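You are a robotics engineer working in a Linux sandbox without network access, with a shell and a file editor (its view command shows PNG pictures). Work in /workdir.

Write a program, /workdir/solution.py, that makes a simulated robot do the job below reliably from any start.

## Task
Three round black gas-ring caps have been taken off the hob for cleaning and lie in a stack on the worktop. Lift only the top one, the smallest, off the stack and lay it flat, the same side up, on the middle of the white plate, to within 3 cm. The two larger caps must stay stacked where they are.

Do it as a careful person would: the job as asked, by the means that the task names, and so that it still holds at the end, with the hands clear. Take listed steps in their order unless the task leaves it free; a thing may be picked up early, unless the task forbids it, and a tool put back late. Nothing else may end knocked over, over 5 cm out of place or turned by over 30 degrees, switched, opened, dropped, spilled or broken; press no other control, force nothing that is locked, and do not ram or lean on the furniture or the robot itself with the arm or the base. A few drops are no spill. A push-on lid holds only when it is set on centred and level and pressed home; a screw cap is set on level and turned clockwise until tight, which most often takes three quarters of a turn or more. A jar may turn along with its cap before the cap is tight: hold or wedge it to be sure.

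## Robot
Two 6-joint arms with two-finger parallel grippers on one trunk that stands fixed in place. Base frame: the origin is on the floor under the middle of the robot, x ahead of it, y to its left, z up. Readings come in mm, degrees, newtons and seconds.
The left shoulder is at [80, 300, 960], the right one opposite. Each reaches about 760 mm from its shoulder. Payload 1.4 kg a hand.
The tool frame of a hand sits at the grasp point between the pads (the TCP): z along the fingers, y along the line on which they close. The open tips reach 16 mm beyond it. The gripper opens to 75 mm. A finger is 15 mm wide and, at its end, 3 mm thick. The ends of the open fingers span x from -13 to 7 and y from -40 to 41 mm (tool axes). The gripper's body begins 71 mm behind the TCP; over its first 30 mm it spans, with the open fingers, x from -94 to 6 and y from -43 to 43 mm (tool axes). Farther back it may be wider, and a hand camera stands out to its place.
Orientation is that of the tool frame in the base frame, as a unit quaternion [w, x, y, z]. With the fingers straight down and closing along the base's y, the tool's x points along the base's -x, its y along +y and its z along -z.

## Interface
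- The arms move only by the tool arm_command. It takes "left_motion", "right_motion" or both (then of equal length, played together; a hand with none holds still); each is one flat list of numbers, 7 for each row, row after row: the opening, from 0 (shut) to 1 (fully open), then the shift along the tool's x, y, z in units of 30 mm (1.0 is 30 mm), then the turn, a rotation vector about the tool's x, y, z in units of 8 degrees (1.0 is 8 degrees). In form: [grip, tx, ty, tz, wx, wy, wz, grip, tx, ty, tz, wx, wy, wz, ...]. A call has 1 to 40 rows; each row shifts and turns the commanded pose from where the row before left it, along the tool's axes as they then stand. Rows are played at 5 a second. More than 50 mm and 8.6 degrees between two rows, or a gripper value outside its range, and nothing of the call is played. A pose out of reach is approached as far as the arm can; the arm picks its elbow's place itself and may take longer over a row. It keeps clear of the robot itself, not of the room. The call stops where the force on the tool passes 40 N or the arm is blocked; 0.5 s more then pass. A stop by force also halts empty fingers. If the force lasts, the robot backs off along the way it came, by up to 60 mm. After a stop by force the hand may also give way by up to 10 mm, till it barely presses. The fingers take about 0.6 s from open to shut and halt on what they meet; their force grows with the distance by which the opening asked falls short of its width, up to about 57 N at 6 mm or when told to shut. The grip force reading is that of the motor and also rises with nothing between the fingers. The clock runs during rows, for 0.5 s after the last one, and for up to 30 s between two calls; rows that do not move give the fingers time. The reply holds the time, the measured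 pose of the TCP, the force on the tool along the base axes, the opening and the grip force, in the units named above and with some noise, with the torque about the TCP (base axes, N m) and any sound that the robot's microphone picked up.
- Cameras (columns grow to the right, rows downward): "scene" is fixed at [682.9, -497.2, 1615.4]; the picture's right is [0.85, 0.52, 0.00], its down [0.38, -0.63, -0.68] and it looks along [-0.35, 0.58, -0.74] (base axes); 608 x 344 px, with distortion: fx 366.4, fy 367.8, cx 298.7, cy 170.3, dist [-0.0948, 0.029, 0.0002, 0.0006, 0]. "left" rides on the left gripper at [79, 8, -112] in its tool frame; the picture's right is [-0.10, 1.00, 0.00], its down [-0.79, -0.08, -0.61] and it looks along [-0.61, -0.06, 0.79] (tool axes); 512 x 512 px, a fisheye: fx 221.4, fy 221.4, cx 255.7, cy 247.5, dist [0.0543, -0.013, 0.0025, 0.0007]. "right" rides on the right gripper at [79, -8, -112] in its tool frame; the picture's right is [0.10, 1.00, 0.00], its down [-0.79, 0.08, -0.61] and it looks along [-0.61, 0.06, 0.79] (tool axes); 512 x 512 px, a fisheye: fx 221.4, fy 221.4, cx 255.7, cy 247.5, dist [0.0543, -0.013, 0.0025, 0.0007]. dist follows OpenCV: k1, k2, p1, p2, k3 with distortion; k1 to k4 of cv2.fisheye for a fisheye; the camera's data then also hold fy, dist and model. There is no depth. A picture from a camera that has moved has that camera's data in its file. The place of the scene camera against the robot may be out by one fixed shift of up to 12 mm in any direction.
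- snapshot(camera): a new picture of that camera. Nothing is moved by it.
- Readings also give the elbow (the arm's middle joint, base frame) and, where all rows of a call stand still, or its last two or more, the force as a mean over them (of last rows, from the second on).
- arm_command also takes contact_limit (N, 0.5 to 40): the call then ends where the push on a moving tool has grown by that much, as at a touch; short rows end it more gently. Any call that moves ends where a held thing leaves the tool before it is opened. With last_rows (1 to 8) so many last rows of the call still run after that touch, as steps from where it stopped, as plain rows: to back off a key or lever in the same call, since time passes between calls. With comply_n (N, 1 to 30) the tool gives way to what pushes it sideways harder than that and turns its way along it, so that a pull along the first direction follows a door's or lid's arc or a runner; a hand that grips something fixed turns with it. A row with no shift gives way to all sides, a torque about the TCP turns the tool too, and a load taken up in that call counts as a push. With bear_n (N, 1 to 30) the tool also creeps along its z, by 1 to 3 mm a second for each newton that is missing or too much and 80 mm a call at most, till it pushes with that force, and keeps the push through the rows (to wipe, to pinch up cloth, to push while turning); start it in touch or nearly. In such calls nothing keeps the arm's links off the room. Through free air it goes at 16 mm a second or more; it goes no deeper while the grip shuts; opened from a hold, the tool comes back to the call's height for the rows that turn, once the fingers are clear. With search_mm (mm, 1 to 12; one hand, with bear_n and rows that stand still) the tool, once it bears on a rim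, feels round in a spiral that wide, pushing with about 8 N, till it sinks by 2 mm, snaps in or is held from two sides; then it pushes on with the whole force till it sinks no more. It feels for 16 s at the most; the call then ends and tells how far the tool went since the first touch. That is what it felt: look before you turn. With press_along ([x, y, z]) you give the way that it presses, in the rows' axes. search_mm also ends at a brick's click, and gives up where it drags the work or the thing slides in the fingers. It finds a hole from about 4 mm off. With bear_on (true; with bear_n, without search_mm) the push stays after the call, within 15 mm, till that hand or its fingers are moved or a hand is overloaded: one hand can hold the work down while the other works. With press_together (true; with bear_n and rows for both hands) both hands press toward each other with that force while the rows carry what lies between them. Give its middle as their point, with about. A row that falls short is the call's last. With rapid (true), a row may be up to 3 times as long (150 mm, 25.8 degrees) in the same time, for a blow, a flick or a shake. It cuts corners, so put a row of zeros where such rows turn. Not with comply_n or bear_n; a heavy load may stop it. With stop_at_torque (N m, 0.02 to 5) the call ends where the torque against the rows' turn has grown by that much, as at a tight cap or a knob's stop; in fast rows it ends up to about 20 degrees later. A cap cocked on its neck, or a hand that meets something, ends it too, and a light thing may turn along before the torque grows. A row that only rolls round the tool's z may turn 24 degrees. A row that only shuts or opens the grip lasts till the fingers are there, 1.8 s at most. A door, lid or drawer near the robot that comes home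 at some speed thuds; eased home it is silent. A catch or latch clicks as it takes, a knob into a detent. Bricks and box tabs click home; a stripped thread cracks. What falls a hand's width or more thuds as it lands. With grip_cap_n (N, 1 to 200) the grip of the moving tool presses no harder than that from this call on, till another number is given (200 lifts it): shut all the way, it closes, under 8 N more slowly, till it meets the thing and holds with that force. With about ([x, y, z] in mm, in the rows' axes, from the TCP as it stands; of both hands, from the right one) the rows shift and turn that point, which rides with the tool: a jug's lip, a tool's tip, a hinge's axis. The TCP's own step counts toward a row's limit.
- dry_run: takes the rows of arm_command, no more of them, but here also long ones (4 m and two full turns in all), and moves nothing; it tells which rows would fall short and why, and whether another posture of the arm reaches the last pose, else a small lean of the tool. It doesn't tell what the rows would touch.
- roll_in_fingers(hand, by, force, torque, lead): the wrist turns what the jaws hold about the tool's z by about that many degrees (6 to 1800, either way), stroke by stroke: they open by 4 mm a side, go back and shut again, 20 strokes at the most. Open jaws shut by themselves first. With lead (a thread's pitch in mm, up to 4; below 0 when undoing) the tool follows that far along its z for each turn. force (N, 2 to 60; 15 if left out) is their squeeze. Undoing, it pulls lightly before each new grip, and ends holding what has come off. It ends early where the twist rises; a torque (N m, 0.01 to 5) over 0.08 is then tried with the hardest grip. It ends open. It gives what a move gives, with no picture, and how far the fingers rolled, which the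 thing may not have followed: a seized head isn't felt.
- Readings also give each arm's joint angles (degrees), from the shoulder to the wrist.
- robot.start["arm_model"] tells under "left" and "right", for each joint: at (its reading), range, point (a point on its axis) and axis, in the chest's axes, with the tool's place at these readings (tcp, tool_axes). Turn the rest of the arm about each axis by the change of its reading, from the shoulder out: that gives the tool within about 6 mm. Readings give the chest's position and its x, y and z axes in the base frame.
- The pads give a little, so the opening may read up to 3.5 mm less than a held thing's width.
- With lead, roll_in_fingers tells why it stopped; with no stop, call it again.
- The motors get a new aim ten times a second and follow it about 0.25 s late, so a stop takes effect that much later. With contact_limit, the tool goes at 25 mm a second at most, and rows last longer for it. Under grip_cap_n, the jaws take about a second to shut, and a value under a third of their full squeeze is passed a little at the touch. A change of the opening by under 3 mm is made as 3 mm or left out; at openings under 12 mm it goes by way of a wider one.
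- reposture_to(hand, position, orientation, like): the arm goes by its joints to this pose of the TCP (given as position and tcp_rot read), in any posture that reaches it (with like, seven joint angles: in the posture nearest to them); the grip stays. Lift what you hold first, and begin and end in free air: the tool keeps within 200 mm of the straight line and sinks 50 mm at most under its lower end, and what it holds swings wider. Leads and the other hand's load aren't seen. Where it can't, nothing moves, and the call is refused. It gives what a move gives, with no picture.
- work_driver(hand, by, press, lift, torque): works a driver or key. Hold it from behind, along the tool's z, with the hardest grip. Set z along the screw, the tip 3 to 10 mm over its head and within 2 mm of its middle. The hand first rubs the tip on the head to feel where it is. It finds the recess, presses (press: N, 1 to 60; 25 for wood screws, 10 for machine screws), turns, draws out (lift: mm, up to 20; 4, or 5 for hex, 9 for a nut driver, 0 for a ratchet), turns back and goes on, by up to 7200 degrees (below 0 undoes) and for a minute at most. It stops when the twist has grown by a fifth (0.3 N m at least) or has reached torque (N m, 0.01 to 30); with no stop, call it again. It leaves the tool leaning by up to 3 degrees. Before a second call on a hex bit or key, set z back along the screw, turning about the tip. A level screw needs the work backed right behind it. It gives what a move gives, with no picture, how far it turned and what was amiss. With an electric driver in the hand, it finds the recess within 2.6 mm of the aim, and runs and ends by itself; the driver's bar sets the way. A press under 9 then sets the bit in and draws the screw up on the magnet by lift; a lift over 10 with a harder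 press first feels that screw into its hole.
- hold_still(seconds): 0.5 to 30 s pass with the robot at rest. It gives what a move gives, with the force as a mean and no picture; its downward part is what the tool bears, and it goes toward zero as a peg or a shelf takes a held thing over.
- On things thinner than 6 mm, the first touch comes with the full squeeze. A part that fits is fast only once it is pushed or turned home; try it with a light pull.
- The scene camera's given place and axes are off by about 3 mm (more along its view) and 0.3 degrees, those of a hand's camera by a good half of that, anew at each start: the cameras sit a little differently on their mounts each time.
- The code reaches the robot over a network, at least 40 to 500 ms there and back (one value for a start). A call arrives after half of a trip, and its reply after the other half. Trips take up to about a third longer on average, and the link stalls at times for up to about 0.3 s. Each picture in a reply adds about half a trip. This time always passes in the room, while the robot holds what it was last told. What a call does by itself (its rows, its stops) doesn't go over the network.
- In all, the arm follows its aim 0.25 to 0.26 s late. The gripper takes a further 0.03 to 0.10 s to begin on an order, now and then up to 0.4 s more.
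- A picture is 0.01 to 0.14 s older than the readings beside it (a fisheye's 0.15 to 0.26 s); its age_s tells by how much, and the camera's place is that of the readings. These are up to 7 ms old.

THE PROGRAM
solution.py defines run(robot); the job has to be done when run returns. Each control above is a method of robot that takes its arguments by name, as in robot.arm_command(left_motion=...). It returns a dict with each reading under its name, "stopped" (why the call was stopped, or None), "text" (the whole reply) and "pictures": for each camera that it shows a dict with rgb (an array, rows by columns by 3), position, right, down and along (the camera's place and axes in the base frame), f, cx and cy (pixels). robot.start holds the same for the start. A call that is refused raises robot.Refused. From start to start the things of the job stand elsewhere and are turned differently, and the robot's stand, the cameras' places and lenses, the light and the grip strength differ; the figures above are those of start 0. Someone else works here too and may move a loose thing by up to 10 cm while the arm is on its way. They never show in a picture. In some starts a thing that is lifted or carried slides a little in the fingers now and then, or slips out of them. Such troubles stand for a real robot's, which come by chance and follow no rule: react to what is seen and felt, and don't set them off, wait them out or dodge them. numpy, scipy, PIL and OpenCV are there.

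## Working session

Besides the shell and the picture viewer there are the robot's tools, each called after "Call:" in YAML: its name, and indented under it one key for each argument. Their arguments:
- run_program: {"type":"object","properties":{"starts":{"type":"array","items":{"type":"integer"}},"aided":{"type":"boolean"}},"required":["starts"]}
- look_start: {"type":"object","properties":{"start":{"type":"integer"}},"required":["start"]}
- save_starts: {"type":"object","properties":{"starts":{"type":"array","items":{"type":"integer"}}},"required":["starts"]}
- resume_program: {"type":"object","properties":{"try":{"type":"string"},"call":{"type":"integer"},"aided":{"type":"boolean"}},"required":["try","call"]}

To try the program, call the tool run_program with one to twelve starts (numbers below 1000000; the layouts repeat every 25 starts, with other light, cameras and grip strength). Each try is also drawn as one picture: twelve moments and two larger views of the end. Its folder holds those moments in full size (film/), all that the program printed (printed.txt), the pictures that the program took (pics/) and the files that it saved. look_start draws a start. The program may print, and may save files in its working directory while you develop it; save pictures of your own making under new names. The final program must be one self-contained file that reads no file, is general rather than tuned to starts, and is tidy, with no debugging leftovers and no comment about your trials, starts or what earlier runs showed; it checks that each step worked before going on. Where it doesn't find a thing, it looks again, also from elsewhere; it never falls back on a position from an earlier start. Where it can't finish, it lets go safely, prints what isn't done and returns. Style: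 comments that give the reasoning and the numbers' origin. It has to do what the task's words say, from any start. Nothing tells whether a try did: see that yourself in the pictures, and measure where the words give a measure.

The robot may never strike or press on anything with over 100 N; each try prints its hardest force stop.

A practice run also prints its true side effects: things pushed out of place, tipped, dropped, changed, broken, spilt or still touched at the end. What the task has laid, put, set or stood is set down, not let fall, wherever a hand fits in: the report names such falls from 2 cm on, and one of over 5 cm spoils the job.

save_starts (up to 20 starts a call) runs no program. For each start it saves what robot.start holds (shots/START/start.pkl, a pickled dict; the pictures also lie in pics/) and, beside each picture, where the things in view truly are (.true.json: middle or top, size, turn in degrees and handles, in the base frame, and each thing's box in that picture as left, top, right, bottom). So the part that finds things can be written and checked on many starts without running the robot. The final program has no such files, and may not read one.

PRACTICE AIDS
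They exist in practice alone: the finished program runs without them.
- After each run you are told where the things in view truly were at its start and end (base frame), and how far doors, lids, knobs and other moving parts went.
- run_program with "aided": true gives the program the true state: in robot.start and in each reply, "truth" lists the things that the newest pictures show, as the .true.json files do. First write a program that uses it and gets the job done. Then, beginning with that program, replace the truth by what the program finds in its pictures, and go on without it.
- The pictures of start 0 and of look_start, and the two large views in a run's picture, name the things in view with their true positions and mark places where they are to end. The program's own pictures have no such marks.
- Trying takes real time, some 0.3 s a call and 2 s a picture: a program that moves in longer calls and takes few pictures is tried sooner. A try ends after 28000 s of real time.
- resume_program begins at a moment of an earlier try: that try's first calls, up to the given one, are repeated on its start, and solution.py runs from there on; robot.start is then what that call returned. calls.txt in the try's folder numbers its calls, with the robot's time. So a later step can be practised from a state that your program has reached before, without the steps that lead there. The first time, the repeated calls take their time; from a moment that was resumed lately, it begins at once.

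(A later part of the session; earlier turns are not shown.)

View /workdir/dev/m0.png

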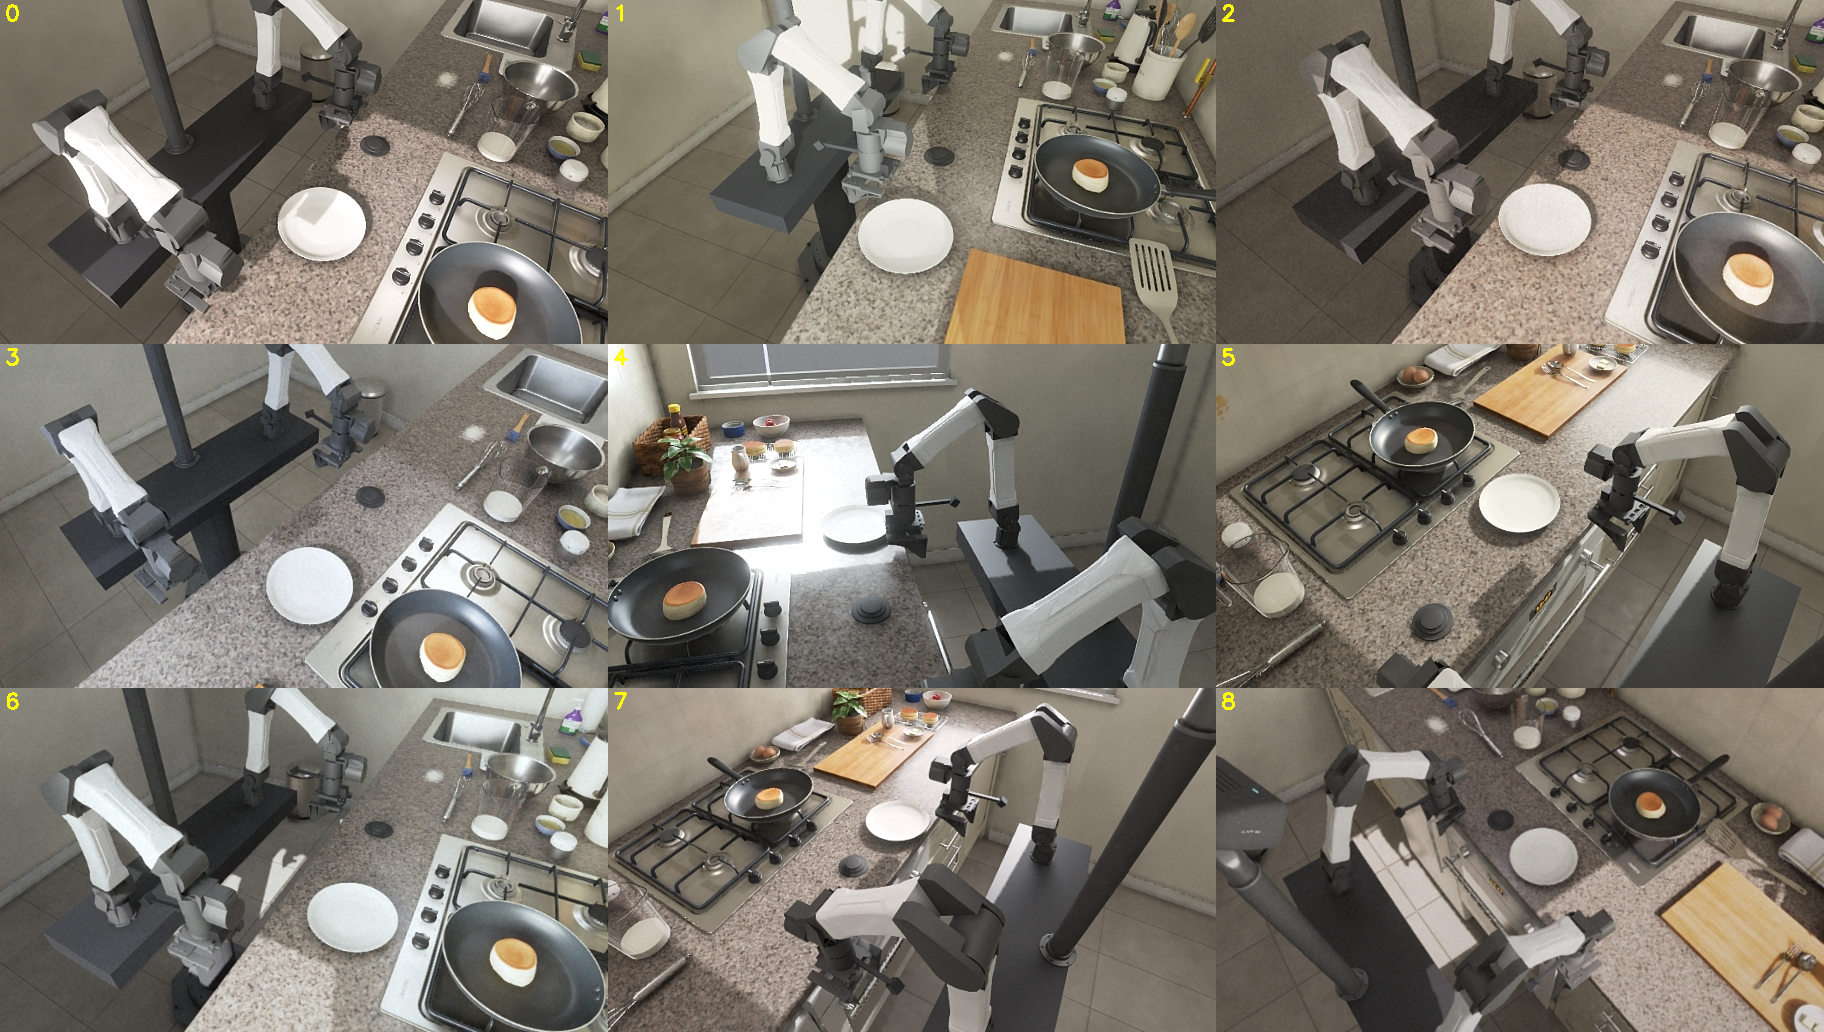

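View /workdir/dev/m9.png

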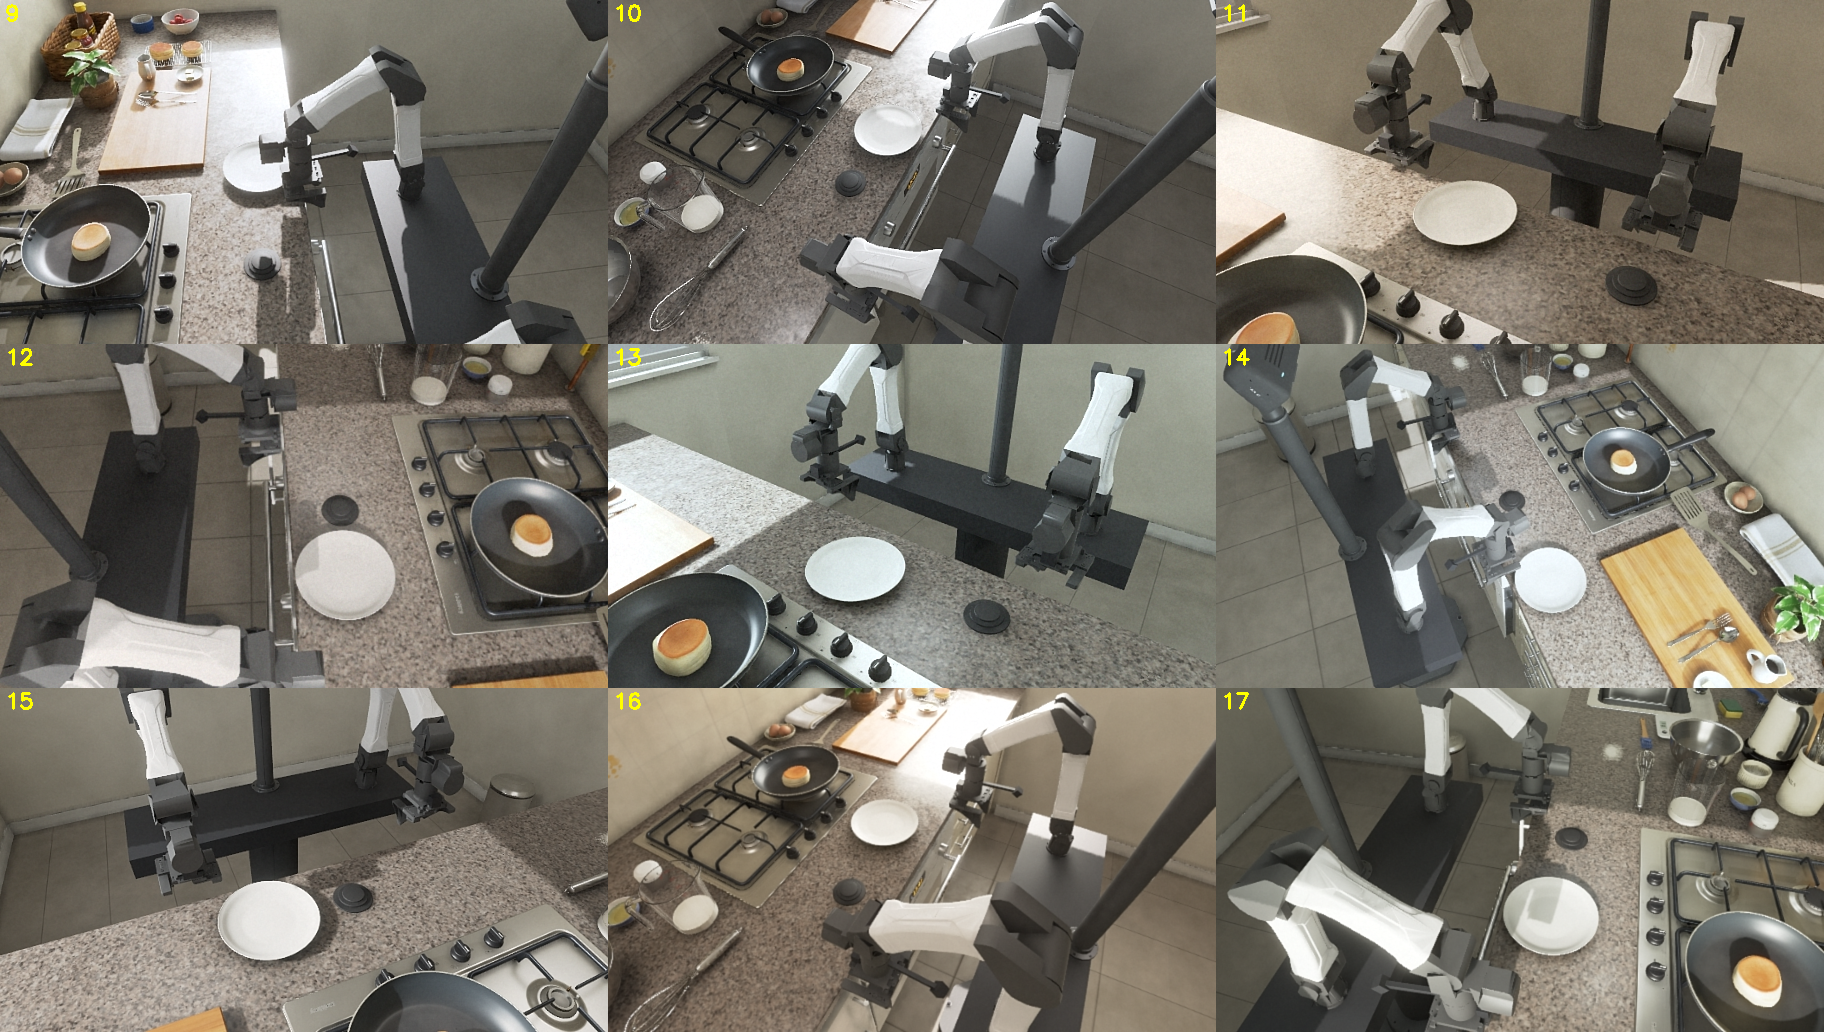

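View /workdir/dev/m18.png

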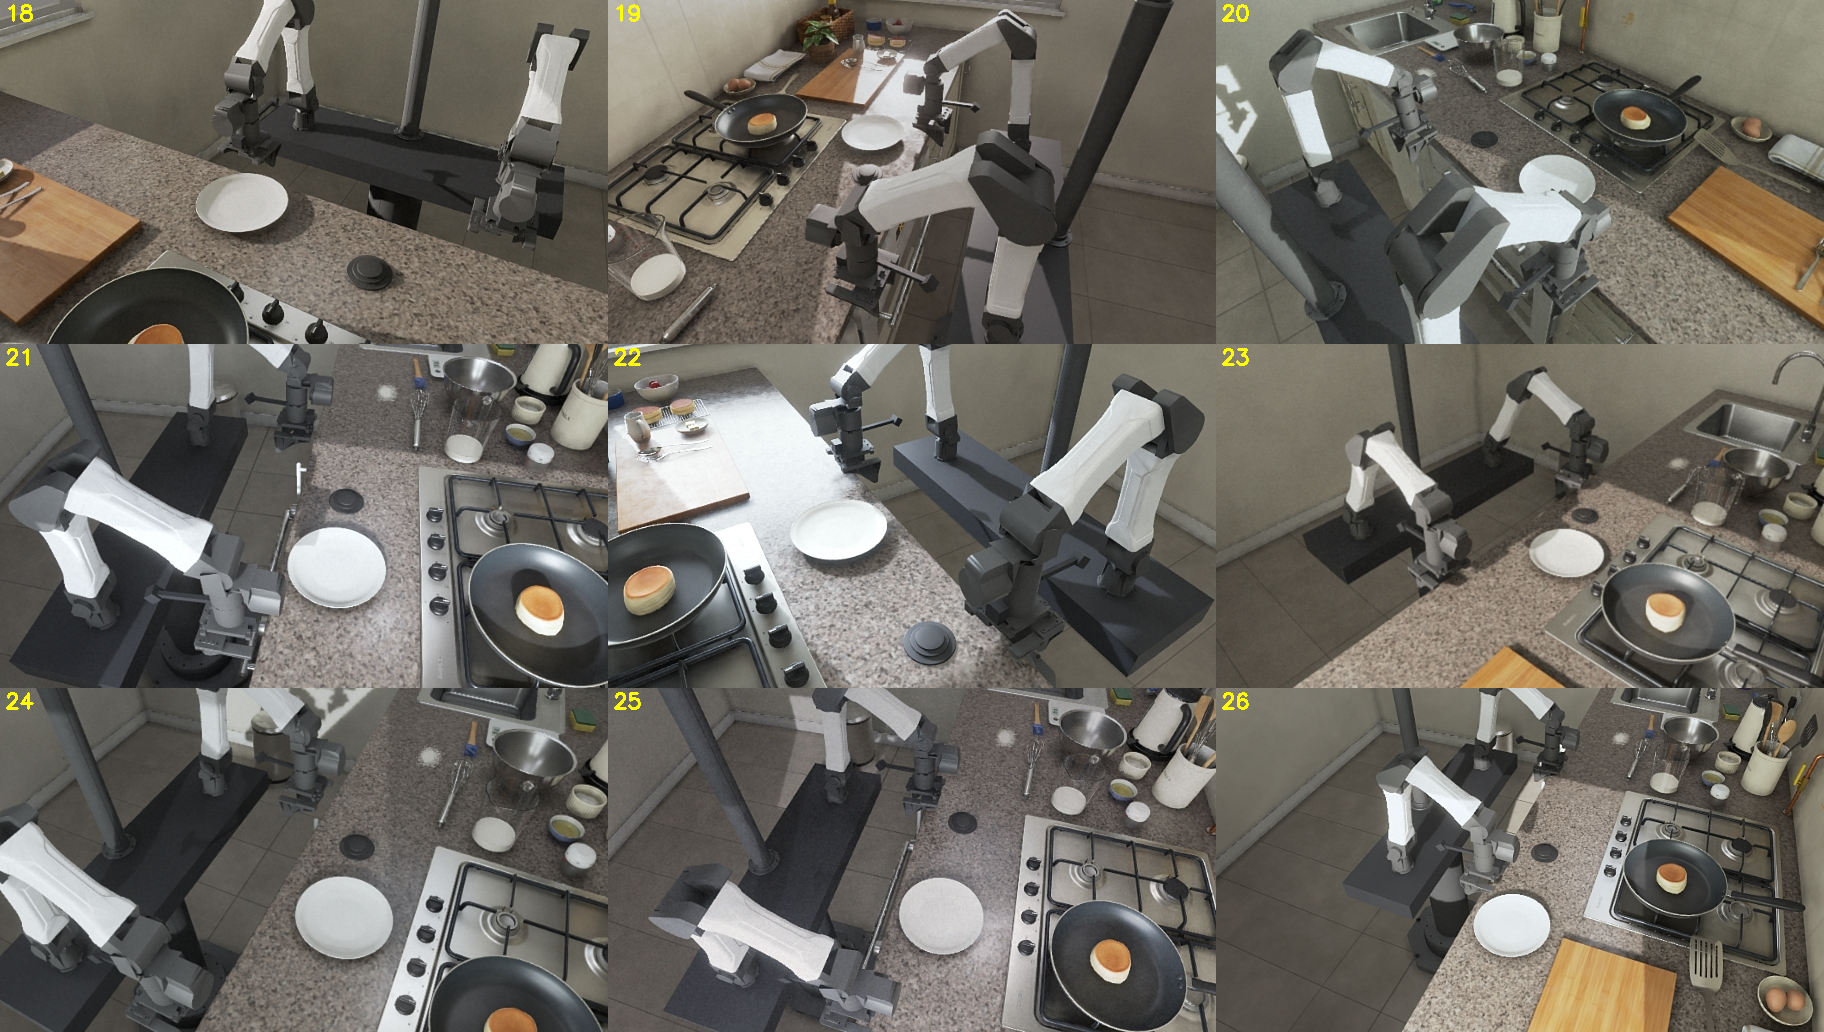

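```bash
cd /workdir; cat > dev/kin.py <<'E'
import numpy as np, pickle, json
from scipy.spatial.transform import Rotation as Rot
from scipy.optimize import least_squares
def fk(m,q,chest=np.array([0,0,960.])):
    R=np.eye(3); t=np.zeros(3)
    for a,p,q0,qi in zip(m['axis'],m['point'],m['at'],q):
        a=np.array(a);p=np.array(p)
        r=Rot.from_rotvec(a*np.radians(qi-q0)).as_matrix()
        t=t+R@(p-r@p); R=R@r
    return R@np.array(m['tcp'])+t+chest, R@np.array(m['tool_axes']).T
def toolrot(head,lean):
    return Rot.from_euler('z',head,degrees=True).as_matrix()@Rot.from_euler('y',-lean,degrees=True).as_matrix()@np.diag([-1.,1,-1])
def ik(m,p,R):
    idx=[0,1,3,4,5,6]
    lo=np.array(m['range'])[idx,0];hi=np.array(m['range'])[idx,1]
    def f(x):
        q=np.zeros(7);q[idx]=x
        pp,RR=fk(m,q)
        return np.r_[pp-p,500*Rot.from_matrix(RR@R.T).as_rotvec()]
    r=least_squares(f,np.array(m['at'])[idx],bounds=(lo,hi))
    return r.x,np.linalg.norm(r.fun)
if __name__=='__main__':
    st=pickle.load(open('shots/0/start.pkl','rb')); m=st['arm_model']['left']
    for lean in (0,10,20,30,35,40,45,50,55):
        out=[]
        for z in (925,960,1000,1050):
            r=400
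            while ik(m,np.array([60+r,300,z]),toolrot(0,lean))[1]<0.5: r+=5
            out.append(r-5)
        print(lean,out,'cam above tcp',round(112*np.cos(np.radians(lean))-79*np.sin(np.radians(lean))), ik(m,np.array([60+out[0]-10,300,925]),toolrot(0,lean))[0].round(), ik(m,np.array([60+400,300,925]),toolrot(0,lean))[0].round())
E
python3 dev/kin.py
python3 - <<'E'
import cv2, numpy as np
a=cv2.imread('/workdir/shots/22/pics/000_scene.png')[0:344,170:520]
b=cv2.imread('/workdir/shots/4/pics/000_scene.png')[80:252,220:395]
c=cv2.imread('/workdir/shots/0/pics/000_left.png')[150:400,100:420]
cv2.imwrite('/workdir/dev/v.png',np.hstack([cv2.resize(a,None,fx=2,fy=2,interpolation=cv2.INTER_CUBIC),cv2.resize(b,None,fx=4,fy=4,interpolation=cv2.INTER_CUBIC)]))
E
```

```text
0 [435, 405, 395, 395] cam above tcp 112 [ 0. 49. 48. 83. 90. -0.] [ 0. 41. 62. 77. 90. -0.]
10 [490, 465, 435, 395] cam above tcp 97 [ 0. 55. 36. 79. 90. -0.] [ 0. 30. 79. 62. 90. -0.]
20 [530, 515, 490, 450] cam above tcp 78 [ 0. 53. 40. 67. 90. -0.] [ 0. 20. 93. 47. 90. -0.]
30 [580, 560, 540, 505] cam above tcp 57 [ 0. 57. 35. 58. 90. -0.] [  0.  12. 107.  32.  90.  -0.]
35 [600, 585, 565, 530] cam above tcp 46 [ 0. 56. 39. 50. 90. -0.] [ -0.   8. 113.  24.  90.  -0.]
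40 [625, 610, 590, 555] cam above tcp 35 [ 0. 59. 36. 45. 90. -0.] [ -0.   5. 119.  16.  90.  -0.]
45 [645, 630, 615, 585] cam above tcp 23 [ 0. 59. 38. 38. 90. -0.] [ -0.   2. 125.   8.  90.  -0.]
50 [665, 655, 635, 610] cam above tcp 11 [ 0. 60. 40. 31. 90. -0.] [ -0.  -1. 130.   0.  90.  -0.]
55 [685, 675, 660, 635] cam above tcp 0 [ 0. 61. 40. 24. 90. -0.] [ -0.  -2. 136.  -8.  90.  -0.]
```

View /workdir/dev/v.png

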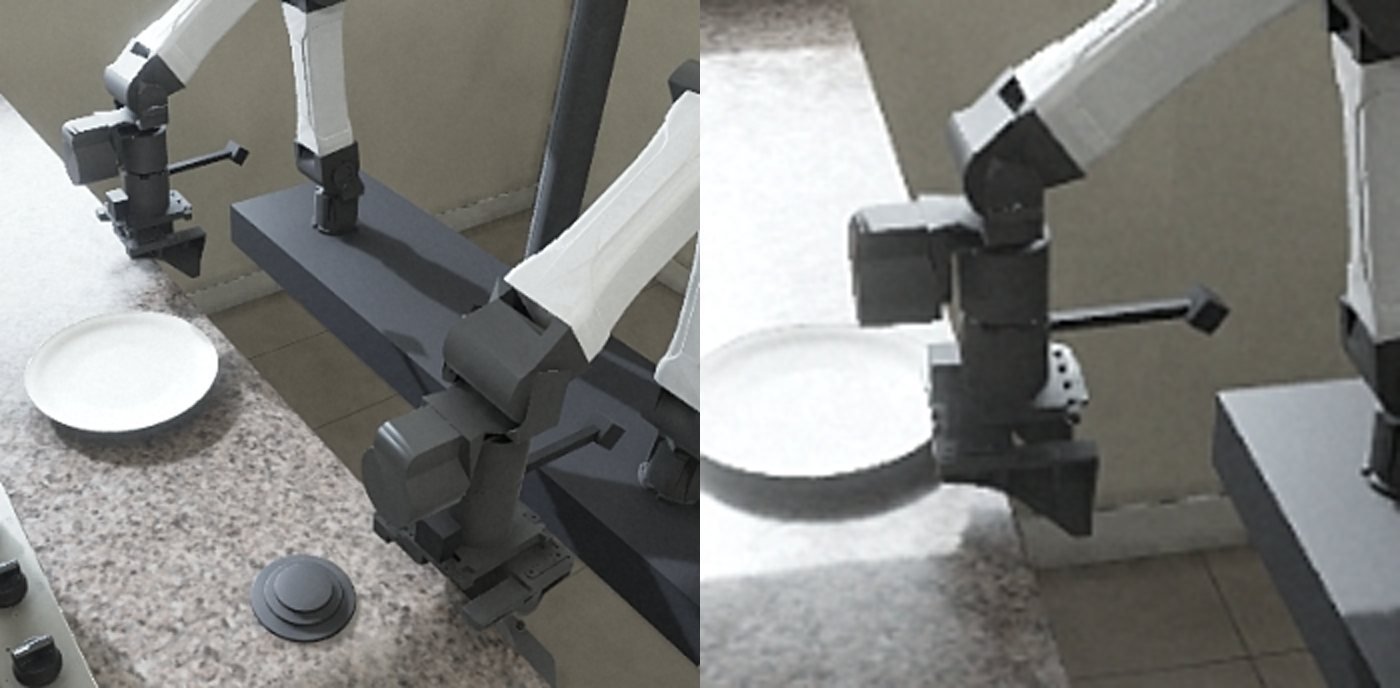

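```bash
cd /workdir; cat > dev/base.py <<'E'
import numpy as np, pickle
from scipy.spatial.transform import Rotation as Rot
def toolrot(head,lean):
    return Rot.from_euler('z',head,degrees=True).as_matrix()@Rot.from_euler('y',-lean,degrees=True).as_matrix()@np.diag([-1.,1,-1])
def q2R(q): return Rot.from_quat([q[1],q[2],q[3],q[0]]).as_matrix()
LOG=[]
class Arm:
    def __init__(s,robot,side):
        s.robot=robot;s.side=side;s.take(robot.start);s.cp=s.p.copy();s.cR=s.R.copy();s.grip=1.0
    def take(s,r):
        s.r=r;s.p=np.array(r[s.side+'_position'],float);s.R=q2R(r[s.side+'_tcp_rot'])
    def rows(s,p,R,step=30,turn=7,still=0):
        rv=Rot.from_matrix(s.cR.T@R).as_rotvec()
        n=max(1,int(np.ceil(max(np.linalg.norm(p-s.cp)/step,np.degrees(np.linalg.norm(rv))/turn))))
        out=[];Rk=s.cR
        for k in range(n):
            out+=[s.grip,*(Rk.T@(p-s.cp)/n/30),*(np.degrees(rv)/n/8)]
            Rk=Rk@Rot.from_rotvec(rv/n).as_matrix()
        out+=[s.grip,0,0,0,0,0,0]*still
        return [float(x) for x in out]
    def go(s,p=None,R=None,tag='',step=30,still=0,**kw):
        p=s.cp if p is None else np.array(p,float);R=s.cR if R is None else R
        r=s.robot.arm_command(**{s.side+'_motion':s.rows(p,R,step,still=still)},**kw)
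        s.cp=p.copy();s.cR=R.copy();s.take(r)
        print(len(LOG),tag,'t',r['time_s'],'cmd',p.round(1),'err',(s.p-p).round(1),np.degrees(Rot.from_matrix(s.R@R.T).as_rotvec()).round(1),'F',r[s.side+'_contact_force'],'w',r[s.side+'_gripper_width'],r[s.side+'_grip_force'],r['stopped'],list(r.get('pictures',{})))
        LOG.append(dict(tag=tag,cp=s.cp,cR=s.cR,side=s.side,r=r))
        return r
    def snap(s,cam=None,tag='snap'):
        r=s.robot.snapshot(camera=cam or s.side)
        print(len(LOG),tag,list(r.keys()) if len(LOG)<5 else '')
        LOG.append(dict(tag=tag,cp=s.cp,cR=s.cR,side=s.side,r=r))
        return r
def save():
    pickle.dump(LOG,open('log.pkl','wb'))
def truth(r,name):
    t=r['truth']
    if isinstance(t,dict): t=t.get('things',t)
    for x in t:
        if x['name']==name: return x
E
cat dev/base.py > solution.py; cat >> solution.py <<'E'
def run(robot):
    try: main(robot)
    finally: save()
def main(robot):
    st=robot.start
    LOG.append(dict(tag='start',r=st))
    c=np.array(truth(st,'small burner cap')['centre']); pl=np.array(truth(st,'side plate')['centre'])
    a=Arm(robot,'left'); sh=np.array([60,300.])
    r=a.go(tag='zero'); print(r['text'])
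    a.go(a.cp+[-10,0,110],tag='up')
    a.snap()
    head=np.degrees(np.arctan2(c[1]-sh[1],c[0]-sh[0]))
    a.go([c[0],c[1],1040],toolrot(head,30),tag='high',still=2)
    a.go([c[0],c[1],1000],tag='mid',still=2)
    a.go([c[0],c[1],960],tag='low',still=2)
    for g in (0.75,0.4,0.0,1.0):
        a.grip=g; a.go(tag='grip',still=4)
    for d in ([0,0,-2],[0,0,-2],[0,0,2],[0,0,2],[0,0,2],[0,0,2],[0,2,0],[0,2,0],[0,2,0],[0,-2,0],[0,-2,0],[0,-2,0],[0,-2,0],[2,0,0],[2,0,0],[2,0,0],[-2,0,0],[-2,0,0],[-2,0,0]):
        a.go(a.cp+d,tag='step')
    a.go([c[0],c[1],960],toolrot(head,45),tag='lean45',still=2)
    a.go([c[0],c[1],1000],tag='lean45',still=2)
    head=np.degrees(np.arctan2(pl[1]-sh[1],pl[0]-sh[0]))
    a.go([pl[0],pl[1],1020],toolrot(head,35),tag='plate',still=2)
    a.go([pl[0],pl[1],965],tag='plate',still=2)
    a.snap()
E
```

```text
(no output)
```

Call:
run_program:
  starts: [0]
  aided: true

```text
start 0: the program ran to its end; ended at 39 s after 34 calls; force stops 0; side effects: none; picture: runs/003_start0/film.png
truly, at the start (base frame, mm): small burner cap middle [470.0, 254.0, 914.0], turned -90.0 degrees; side plate middle [472.0, -56.0, 910.0], turned -32.0 degrees; oven mode dial middle [337.0, 205.0, 806.0], turned to 0.0 degrees (shut 0.0, open 270.0); large burner cap middle [470.0, 254.0, 903.0], turned -90.0 degrees; medium burner cap middle [470.0, 254.0, 908.0], turned -90.0 degrees; oven temperature dial middle [337.0, -135.0, 806.0], turned to 0.0 degrees (shut 0.0, open 260.0); top kitchen unit drawer middle [597.0, -542.0, 778.0], slid to 0.0 (shut 0.0, open 475.0); front left knob middle [677.0, 155.0, 916.0], turned to 0.0 degrees (shut 0.0, open 160.0); whisk middle [645.0, 540.0, 927.0], turned 86.0 degrees; front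 right knob middle [677.0, -85.0, 916.0], turned to 0.0 degrees (shut 0.0, open 160.0); back left knob middle [677.0, 75.0, 916.0], turned to 0.0 degrees (shut 0.0, open 160.0)
truly, at the end (base frame, mm): small burner cap middle [470.0, 254.0, 914.0], turned -90.0 degrees; side plate middle [472.0, -56.0, 910.0], turned -32.0 degrees; oven temperature dial middle [337.0, -135.0, 806.0], turned to 0.0 degrees (shut 0.0, open 260.0); front right knob middle [677.0, -85.0, 916.0], turned to 0.0 degrees (shut 0.0, open 160.0); back right knob middle [677.0, -5.0, 916.0], turned to 0.0 degrees (shut 0.0, open 160.0); back left knob middle [677.0, 75.0, 916.0], turned to 0.0 degrees (shut 0.0, open 160.0); front left knob middle [677.0, 155.0, 916.0], turned to 0.0 degrees (shut 0.0, open 160.0); medium burner cap middle [470.0, 254.0, 908.0], turned -90.0 degrees; large burner cap middle [470.0, 254.0, 903.0], turned -90.0 degrees; oven mode dial middle [337.0, 205.0, 806.0], turned to 0.0 degrees (shut 0.0, open 270.0); golden pancake middle [849.0, -91.0, 960.0]; top kitchen unit drawer middle [597.0, -542.0, 778.0], slid to 0.0 (shut 0.0, open 475.0); frying pan middle [942.0, -107.0, 977.0], turned -4.0 degrees
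truly, parts that move: oven mode dial turns from 0 (shut) to 270 (open) degrees: 0 at the start, 0 to 0 on the way, 0 at the end; oven temperature dial turns from 0 (shut) to 260 (open) degrees: 0 at the start, 0 to 0 on the way, 0 at the end; top kitchen unit drawer slides from 0 (shut) to 475 (open) mm: 0 at the start, 0 to 0 on the way, 0 at the end; front left knob turns from 0 (shut) to 160 (open) degrees: 0 at the start, 0 to 0 on the way, 0 at the end; front right knob turns from 0 (shut) to 160 (open) degrees: 0 at the start, 0 to 0 on the way, 0 at the end; back left knob turns from 0 (shut) to 160 (open) degrees: 0 at the start, 0 to 0 on the way, 0 at the end; back right knob turns from 0 (shut) to 160 (open) degrees: 0 at the start, 0 to 0 on the way, 0 at the end
w 75.0 0.1 None []
12 step t 16.8 cmd [470. 254. 956.] err [ 0.8 -0.7  1.2] [-0.2  0.2 -0.1] F [1.7, -0.4, 1.2] w 75.0 0.0 None []
13 step t 17.6 cmd [470. 254. 958.] err [ 0.8 -0.6 -0.8] [-0.2  0.2 -0.1] F [-0.8, 0.4, 0.2] w 75.0 0.1 None []
14 step t 18.4 cmd [470. 254. 960.] err [ 0.4 -0.4 -2.8] [-0.2  0.3  0.1] F [0.3, -0.4, -1.5] w 75.0 0.0 None []
15 step t 19.3 cmd [470. 254. 962.] err [-0.8 -0.4 -4.5] [-0.1  0.7  0.1] F [-2.3, 0.6, -3.4] w 75.0 0.1 None []
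16 step t 20.1 cmd [470. 254. 964.] err [-0.8 -0.3 -5.5] [-0.1  0.7  0.1] F [-0.4, -0.1, -1.4] w 75.0 0.1 None []
17 step t 20.9 cmd [470. 256. 964.] err [-0.9 -1.4 -5.4] [-0.1  0.7  0.1] F [0.1, -0.5, -1.4] w 75.0 0.1 None []
18 step t 21.7 cmd [470. 258. 964.] err [-0.5 -1.2 -5.4] [-0.1  0.7  0.1] F [2.0, -1.2, 0.5] w 75.0 0.1 None []
19 step t 22.6 cmd [470. 260. 964.] err [-0.3 -0.7 -5.3] [0.  0.6 0.2] F [-0.7, 0.1, -1.8] w 75.0 0.1 None []
20 step t 23.4 cmd [470. 258. 964.] err [-0.3  0.8 -5.2] [0.  0.6 0.2] F [1.9, -1.3, -1.2] w 75.0 0.1 None []
21 step t 24.2 cmd [470. 256. 964.] err [-0.3  1.6 -5.3] [0.1 0.5 0.1] F [0.7, 0.2, -1.7] w 75.0 0.0 None []
22 step t 25.0 cmd [470. 254. 964.] err [-0.5  1.9 -5. ] [-0.1  0.5  0.1] F [1.0, 0.1, -0.5] w 75.0 0.0 None []
23 step t 25.9 cmd [470. 252. 964.] err [-0.8  1.6 -5.4] [-0.1  0.7 -0.1] F [-2.0, 1.0, -2.3] w 75.0 0.0 None []
24 step t 26.7 cmd [472. 252. 964.] err [-2.1  1.4 -4.4] [-0.1  0.4 -0.1] F [-2.6, 0.9, -1.5] w 75.0 0.1 None []
25 step t 27.5 cmd [474. 252. 964.] err [-1.   0.8 -0.2] [-0.2 -0.2 -0.1] F [-3.4, 0.1, -1.3] w 75.0 0.1 None []
26 step t 28.3 cmd [476. 252. 964.] err [-1.1  0.9  1.4] [-0.2 -0.3  0.1] F [-6.2, 0.7, -2.7] w 75.0 0.1 None []
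27 step t 29.1 cmd [474. 252. 964.] err [0.7 0.7 1.5] [-0.2 -0.4 -0.1] F [-0.6, 0.6, 0.3] w 75.0 0.1 None []
28 step t 30.0 cmd [472. 252. 964.] err [2.6 0.7 1.4] [-0.2 -0.4 -0.1] F [2.9, 0.5, 1.0] w 75.0 0.0 None []
29 step t 30.8 cmd [470. 252. 964.] err [ 1.9  0.9 -2.1] [-0.2  0.2 -0.1] F [3.1, 0.2, 2.0] w 75.0 0.1 None []
30 lean45 t 32.4 cmd [470. 254. 960.] err [ 1.2  0.4 -1.5] [-0.1  0.5  0.1] F [3.5, -0.9, 0.7] w 75.0 0.2 None []
31 lean45 t 33.8 cmd [ 470.  254. 1000.] err [ 0.2  0.5 -6.4] [-0.2  0.9 -0. ] F [-1.0, 0.7, -2.0] w 75.0 0.0 None []
32 plate t 37.1 cmd [ 472.  -56. 1020.] err [ 1.3  0.7 11.8] [-1.1 -1.1  0.4] F [1.4, -2.0, 2.9] w 75.0 0.0 None []
33 plate t 38.5 cmd [472. -56. 965.] err [ -3.6   4.8 -15.4] [1.4 1.7 0.4] F [-1.6, 1.5, -2.8] w 75.0 0.0 None []
34 snap
```

```bash
cd /workdir; ls runs/003_start0 runs/003_start0/*/; head -45 runs/003_start0/printed.txt; head -5 runs/003_start0/calls.txt
```

```text
runs/003_start0:
calls.txt
film
film.png
log.pkl
pics
printed.txt
solution.py

runs/003_start0/film/:
00_0s.png
01_6s.png
02_6s.png
03_11s.png
04_17s.png
05_17s.png
06_23s.png
07_23s.png
08_28s.png
09_34s.png
10_34s.png
11_39s.png

runs/003_start0/pics/:
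000_left.json
000_left.png
000_right.json
000_right.png
000_scene.json
000_scene.png
003_left.json
003_left.png
040_left.json
040_left.png
1 zero t 0.8 cmd [302.9 299.2 889.1] err [0. 0. 0.] [-0.1  0.   0. ] F [-0.1, -0.7, 0.9] w 75.0 0.1 None []
time_s: 0.8
left_position: [302.9, 299.2, 889.1]
left_tcp_rot: [-0.006, 0.002, 1.0, -0.004]
left_contact_force: [-0.1, -0.7, 0.9]
left_mean force: [-0.12, -0.18, -0.28]
left_moment: [-0.01, -0.01, -0.01]
left_gripper_width: 75.0
left_grip_force: 0.1
left_joint angles: [-0.1, 7.7, 0.0, 117.7, 55.3, 89.5, -0.2]
left_elbow: [115.0, 299.9, 1222.0]
right_position: [305.6, -300.5, 884.5]
right_tcp_rot: [0.0, 0.0, 1.0, 0.003]
right_contact_force: [-0.5, -0.7, 0.2]
right_mean force: [-0.2, -0.33, -0.06]
right_moment: [-0.02, 0.01, 0.01]
right_gripper_width: 75.0
right_grip_force: 0.1
right_joint angles: [-0.3, 8.0, 0.0, 118.4, 53.6, 89.6, -0.3]
right_elbow: [116.9, -300.1, 1221.0]
left joints allow a turn about the tool's z of: [120.0, -120.0]
chest position: [0.1, -0.0, 960.1]
chest axes: [[1.0, 0.0, 0.0], [0.0, 1.0, 0.0], [0.0, 0.0, 1.0]]
2 up t 2.2 cmd [292.9 299.2 999.1] err [-0.9 -0.5 -4.1] [-0.1  0.8 -0. ] F [-1.9, 0.1, -2.9] w 75.0 0.0 None []
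3 snap ['stopped', 'text', 'taken', 'truth', 'pictures']
4 high t 4.8 cmd [ 470.  254. 1040.] err [-1.6  1.3  0.7] [-0.4  0.2  0.2] F [-0.7, 0.2, -0.5] w 75.0 0.1 None []
5 mid t 6.2 cmd [ 470.  254. 1000.] err [ 0.1  0.5 -3.2] [-0.2  0.9  0.2] F [5.4, 0.1, 1.1] w 75.0 0.1 None []
6 low t 7.7 cmd [470. 254. 960.] err [ 0.3  0.2 -1.1] [-0.2  0.4  0.2] F [3.7, 0.1, 1.3] w 75.0 0.1 None []
7 grip t 9.5 cmd [470. 254. 960.] err [ 0.3  0.4 -1.1] [-0.2  0.4  0.2] F [1.4, 0.1, 0.9] w 55.9 0.1 None []
8 grip t 11.3 cmd [470. 254. 960.] err [ 0.2 -0.2 -1.2] [-0.2  0.5  0.1] F [3.1, 0.1, 0.9] w 29.9 0.2 None []
9 grip t 13.1 cmd [470. 254. 960.] err [ 0.1 -0.3 -1.2] [-0.1  0.5 -0.1] F [3.5, 0.1, 1.7] w 0.0 44.2 None []
10 grip t 15.2 cmd [470. 254. 960.] err [ 0.  -0.3 -1.3] [-0.1  0.5 -0.1] F [2.8, -0.3, 0.3] w 75.0 0.1 None []
11 step t 16.0 cmd [470. 254. 958.] err [ 0.6 -0.4  0.8] [-0.2  0.3 -0.1] F [3.2, -0.2, 1.4] w 75.0 0.1 None []
12 step t 16.8 cmd [470. 254. 956.] err [ 0.8 -0.7  1.2] [-0.2  0.2 -0.1] F [1.7, -0.4, 1.2] w 75.0 0.0 None []
13 step t 17.6 cmd [470. 254. 958.] err [ 0.8 -0.6 -0.8] [-0.2  0.2 -0.1] F [-0.8, 0.4, 0.2] w 75.0 0.1 None []
14 step t 18.4 cmd [470. 254. 960.] err [ 0.4 -0.4 -2.8] [-0.2  0.3  0.1] F [0.3, -0.4, -1.5] w 75.0 0.0 None []
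15 step t 19.3 cmd [470. 254. 962.] err [-0.8 -0.4 -4.5] [-0.1  0.7  0.1] F [-2.3, 0.6, -3.4] w 75.0 0.1 None []
16 step t 20.1 cmd [470. 254. 964.] err [-0.8 -0.3 -5.5] [-0.1  0.7  0.1] F [-0.4, -0.1, -1.4] w 75.0 0.1 None []
17 step t 20.9 cmd [470. 256. 964.] err [-0.9 -1.4 -5.4] [-0.1  0.7  0.1] F [0.1, -0.5, -1.4] w 75.0 0.1 None []
18 step t 21.7 cmd [470. 258. 964.] err [-0.5 -1.2 -5.4] [-0.1  0.7  0.1] F [2.0, -1.2, 0.5] w 75.0 0.1 None []
19 step t 22.6 cmd [470. 260. 964.] err [-0.3 -0.7 -5.3] [0.  0.6 0.2] F [-0.7, 0.1, -1.8] w 75.0 0.1 None []
20 step t 23.4 cmd [470. 258. 964.] err [-0.3  0.8 -5.2] [0.  0.6 0.2] F [1.9, -1.3, -1.2] w 75.0 0.1 None []
21 step t 24.2 cmd [470. 256. 964.] err [-0.3  1.6 -5.3] [0.1 0.5 0.1] F [0.7, 0.2, -1.7] w 75.0 0.0 None []
22 step t 25.0 cmd [470. 254. 964.] err [-0.5  1.9 -5. ] [-0.1  0.5  0.1] F [1.0, 0.1, -0.5] w 75.0 0.0 None []
23 step t 25.9 cmd [470. 252. 964.] err [-0.8  1.6 -5.4] [-0.1  0.7 -0.1] F [-2.0, 1.0, -2.3] w 75.0 0.0 None []
1 0.8 s arm_command
2 2.2 s arm_command
3 2.3 s snapshot
4 4.8 s arm_command
5 6.2 s arm_command
```

View /workdir/runs/003_start0/film.png

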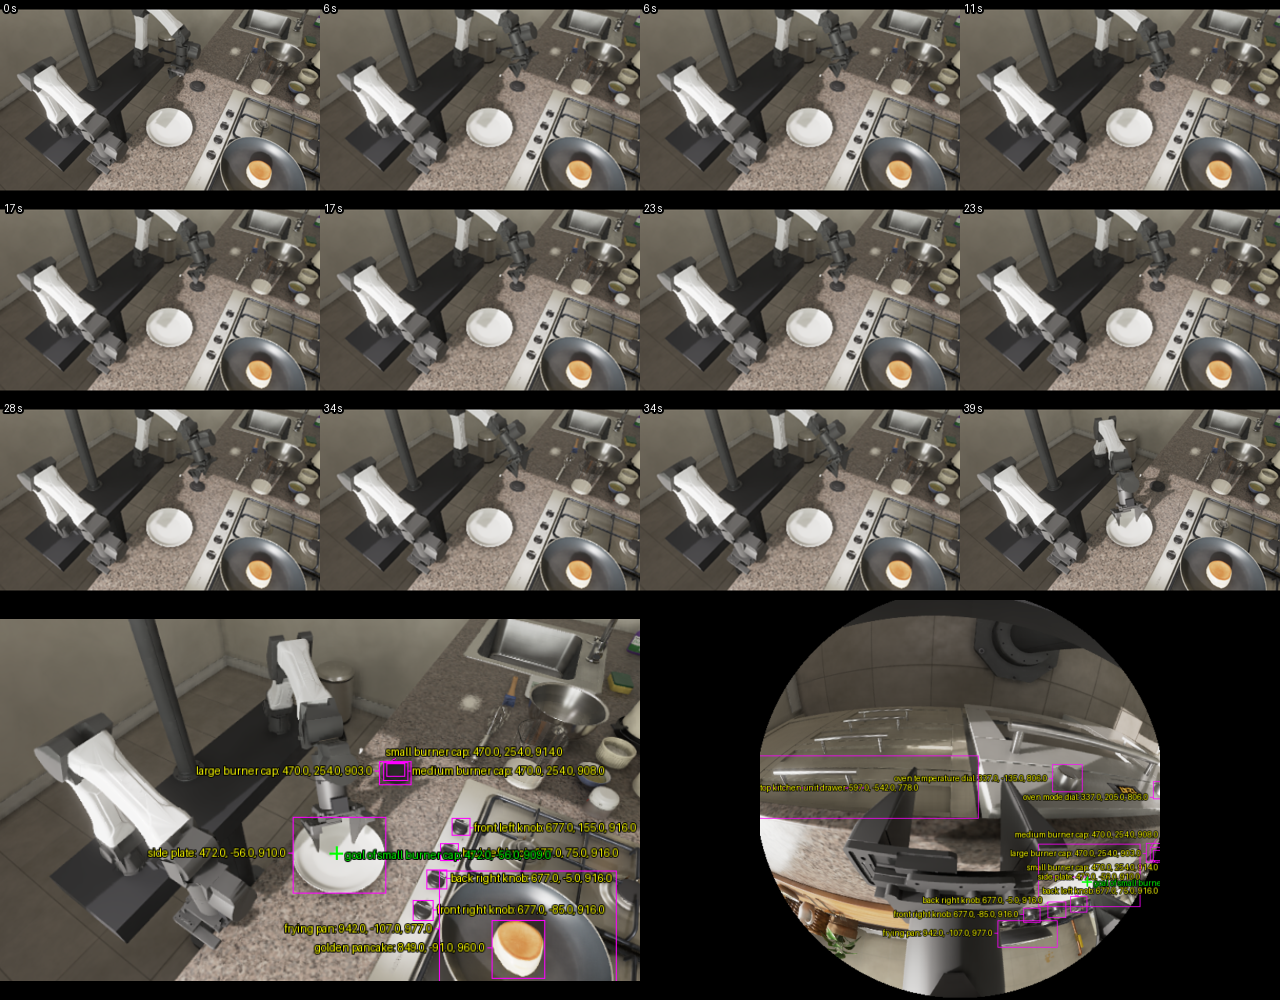

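```bash
cd /workdir; cat > dev/jerr.py <<'E'
import sys; sys.path.insert(0,'dev')
from kin import *
np.set_printoptions(suppress=True,linewidth=200)
L=pickle.load(open(sys.argv[1]+'/log.pkl','rb'))
st=L[0]['r']
for i,e in enumerate(L):
    if 'cp' not in e or 'time_s' not in e['r']: continue
    s=e['side'];m=st['arm_model'][s]
    q=np.array(e['r'][s+'_joint angles'])
    qc,res=ik(m,e['cp'],e['cR'])
    print(i,e['tag'],q[[0,1,3,4,5,6]],'err',(q[[0,1,3,4,5,6]]-qc).round(1),'fk-read',(fk(m,q)[0]-e['r'][s+'_position']).round(1))
E
python3 dev/jerr.py runs/003_start0; python3 -c "
import pickle
L=pickle.load(open('runs/003_start0/log.pkl','rb'))
print(L[32]['r']['text'][:700]);print(L[34]['r']['text'][:300], L[34]['r']['taken'])
import cv2,numpy as np
cv2.imwrite('dev/v.png',np.hstack([cv2.resize(L[i]['r']['pictures']['left']['rgb'][...,::-1],None,fx=1.5,fy=1.5) for i in (3,34)]))
"
```

```text
1 zero [ -0.1   7.7 117.7  55.3  89.5  -0.2] err [-0.1  0.   0.  -0.1 -0.2  0. ] fk-read [-0.  -0.1 -0.3]
2 up [ 0.   2.2 99.2 80.1 89.5 -0.2] err [ 0.   0.5  0.6 -0.2 -0.2  0. ] fk-read [-0.1 -0.   0. ]
4 high [ 6.1 13.9 77.2 59.1 89.7  0.1] err [-0.3 -0.2 -0.1  0.5 -0.3  0.1] fk-read [-0.1  0.1  0.4]
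5 mid [ 6.2 13.6 87.6 49.6 89.7  0.1] err [-0.2  0.8 -0.4  0.5 -0.3  0.1] fk-read [ 0.3 -0.  -0.2]
6 low [ 6.3 13.5 96.4 40.5 89.7  0.1] err [-0.1  0.4 -0.4  0.4 -0.3  0.1] fk-read [-0.1 -0.4  0.1]
7 grip [ 6.3 13.5 96.4 40.5 89.8  0.1] err [-0.1  0.4 -0.4  0.4 -0.2  0.1] fk-read [-0.  -0.4  0.1]
8 grip [ 6.4 13.5 96.5 40.5 89.9  0.1] err [-0.   0.4 -0.3  0.4 -0.1  0.1] fk-read [-0.4 -0.1 -0.4]
9 grip [ 6.4 13.5 96.5 40.5 89.9  0.1] err [-0.   0.4 -0.3  0.4 -0.1  0.1] fk-read [-0.3 -0.  -0.4]
10 grip [ 6.4 13.5 96.5 40.5 89.9  0.1] err [-0.   0.4 -0.3  0.4 -0.1  0.1] fk-read [-0.2 -0.  -0.3]
11 step [ 6.4 13.5 96.5 40.2 89.9  0.1] err [-0.   0.4 -0.7  0.6 -0.1  0.1] fk-read [ 0.4 -0.1  0. ]
12 step [ 6.4 13.5 96.9 39.8 89.9  0.1] err [-0.   0.3 -0.7  0.6 -0.1  0.1] fk-read [-0.   0.3 -0.1]
13 step [ 6.4 13.5 96.9 39.8 89.9  0.1] err [-0.   0.4 -0.3  0.2 -0.1  0.1] fk-read [-0.   0.2 -0.1]
14 step [ 6.4 13.5 96.9 39.9 89.9  0.1] err [-0.   0.4  0.1 -0.2 -0.1  0.1] fk-read [-0.  -0.  -0.3]
15 step [ 6.4 13.5 96.8 40.3 89.9  0.1] err [-0.   0.5  0.4 -0.2 -0.1  0.1] fk-read [ 0.   0.1 -0.6]
16 step [ 6.4 13.5 96.5 40.7 89.9  0.1] err [-0.   0.5  0.5 -0.3 -0.1  0.1] fk-read [-0.2  0.1 -0.4]
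17 step [ 6.2 13.5 96.5 40.7 89.9  0. ] err [ 0.1  0.6  0.4 -0.3  0.1  0.3] fk-read [ 0.1  0.7 -0.5]
18 step [ 5.9 13.4 96.5 40.7 89.7 -0.2] err [ 0.1  0.5  0.4 -0.3  0.   0.3] fk-read [-0.2  0.2  0.2]
19 step [ 5.6 13.4 96.5 40.7 89.7 -0.4] err [ 0.1  0.5  0.3 -0.3  0.2  0.4] fk-read [-0.1 -0.   0.1]
20 step [ 5.7 13.4 96.5 40.7 89.7 -0.4] err [-0.1  0.5  0.4 -0.3  0.   0.1] fk-read [-0.2 -0.2  0. ]
21 step [ 5.9 13.4 96.5 40.7 89.8 -0.4] err [-0.2  0.5  0.4 -0.3 -0.  -0.1] fk-read [-0.3 -0.2  0.1]
22 step [ 6.1 13.4 96.5 40.7 89.8 -0.2] err [-0.3  0.4  0.5 -0.3 -0.2 -0.2] fk-read [-0.3 -0.1 -0.2]
23 step [ 6.4 13.5 96.5 40.7 89.8  0. ] err [-0.3  0.5  0.5 -0.3 -0.4 -0.3] fk-read [-0.2 -0.1 -0.5]
24 step [ 6.4 13.5 96.3 40.7 89.8  0. ] err [-0.3  0.   0.9 -0.4 -0.3 -0.2] fk-read [-0.   0.  -0.3]
25 step [ 6.4 13.5 95.6 40.7 89.8  0. ] err [-0.2 -0.4  0.7 -0.5 -0.3 -0.2] fk-read [-0.   0.3 -0.5]
26 step [ 6.4 13.8 94.9 41.  89.8  0. ] err [-0.2 -0.5  0.6 -0.3 -0.3 -0.2] fk-read [-0.1 -0.  -0.5]
27 step [ 6.4 13.7 95.  41.  89.8  0. ] err [-0.2 -0.2  0.1 -0.2 -0.3 -0.2] fk-read [-0.3  0.2 -0.5]
28 step [ 6.4 13.7 95.  40.9 89.8  0. ] err [-0.3  0.2 -0.4 -0.2 -0.3 -0.2] fk-read [ 0.2  0.2 -0.2]
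29 step [ 6.4 13.6 95.6 40.9 89.8  0.1] err [-0.3  0.6 -0.4 -0.1 -0.4 -0.2] fk-read [0.3 0.2 0.5]
30 lean45 [  6.2   2.7 115.6  17.3  89.8   0.1] err [-0.2  0.7 -0.5  0.5 -0.2  0.1] fk-read [-0.4  0.3 -0.7]
31 lean45 [  6.2   1.2 108.8  25.7  89.8   0. ] err [-0.2  0.7  0.4 -0.3 -0.2  0. ] fk-read [-0.1  0.4  0.1]
32 plate [40.7 45.6 33.2 64.7 90.   0.2] err [-0.1 -0.8 -0.8  0.1  0.   0.2] fk-read [-0.3 -0.1 -0.1]
33 plate [40.7 41.2 58.7 47.3 90.1  0.2] err [-0.1  0.6  1.7 -0.   0.1  0.2] fk-read [0.1 0.  0.1]
time_s: 37.1
left_position: [473.3, -55.3, 1031.8]
left_tcp_rot: [0.294, 0.328, 0.891, -0.109]
left_contact_force: [1.4, -2.0, 2.9]
left_mean force: [-5.82, 4.97, -3.26]
left_moment: [0.01, -0.02, 0.05]
left_gripper_width: 75.0
left_grip_force: 0.0
left_joint angles: [40.7, 45.6, 0.0, 33.2, 64.7, 90.0, 0.2]
left_elbow: [217.9, 164.1, 1145.1]
right_position: [305.5, -300.5, 884.5]
right_tcp_rot: [0.0, 0.0, 1.0, 0.003]
right_contact_force: [-0.6, 0.6, 0.0]
right_mean force: [0.12, -0.35, -0.17]
right_moment: [-0.01, 0.04, 0.04]
right_gripper_width: 75.0
right_grip_force: 0.0
right_joint angles: [-0.3, 8.0, 0.0, 118.4, 53.6, 89.7, -0.3]
right_elbow: [116.9, -300.1, 1221.0]
left joints allow a t
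taken 
```

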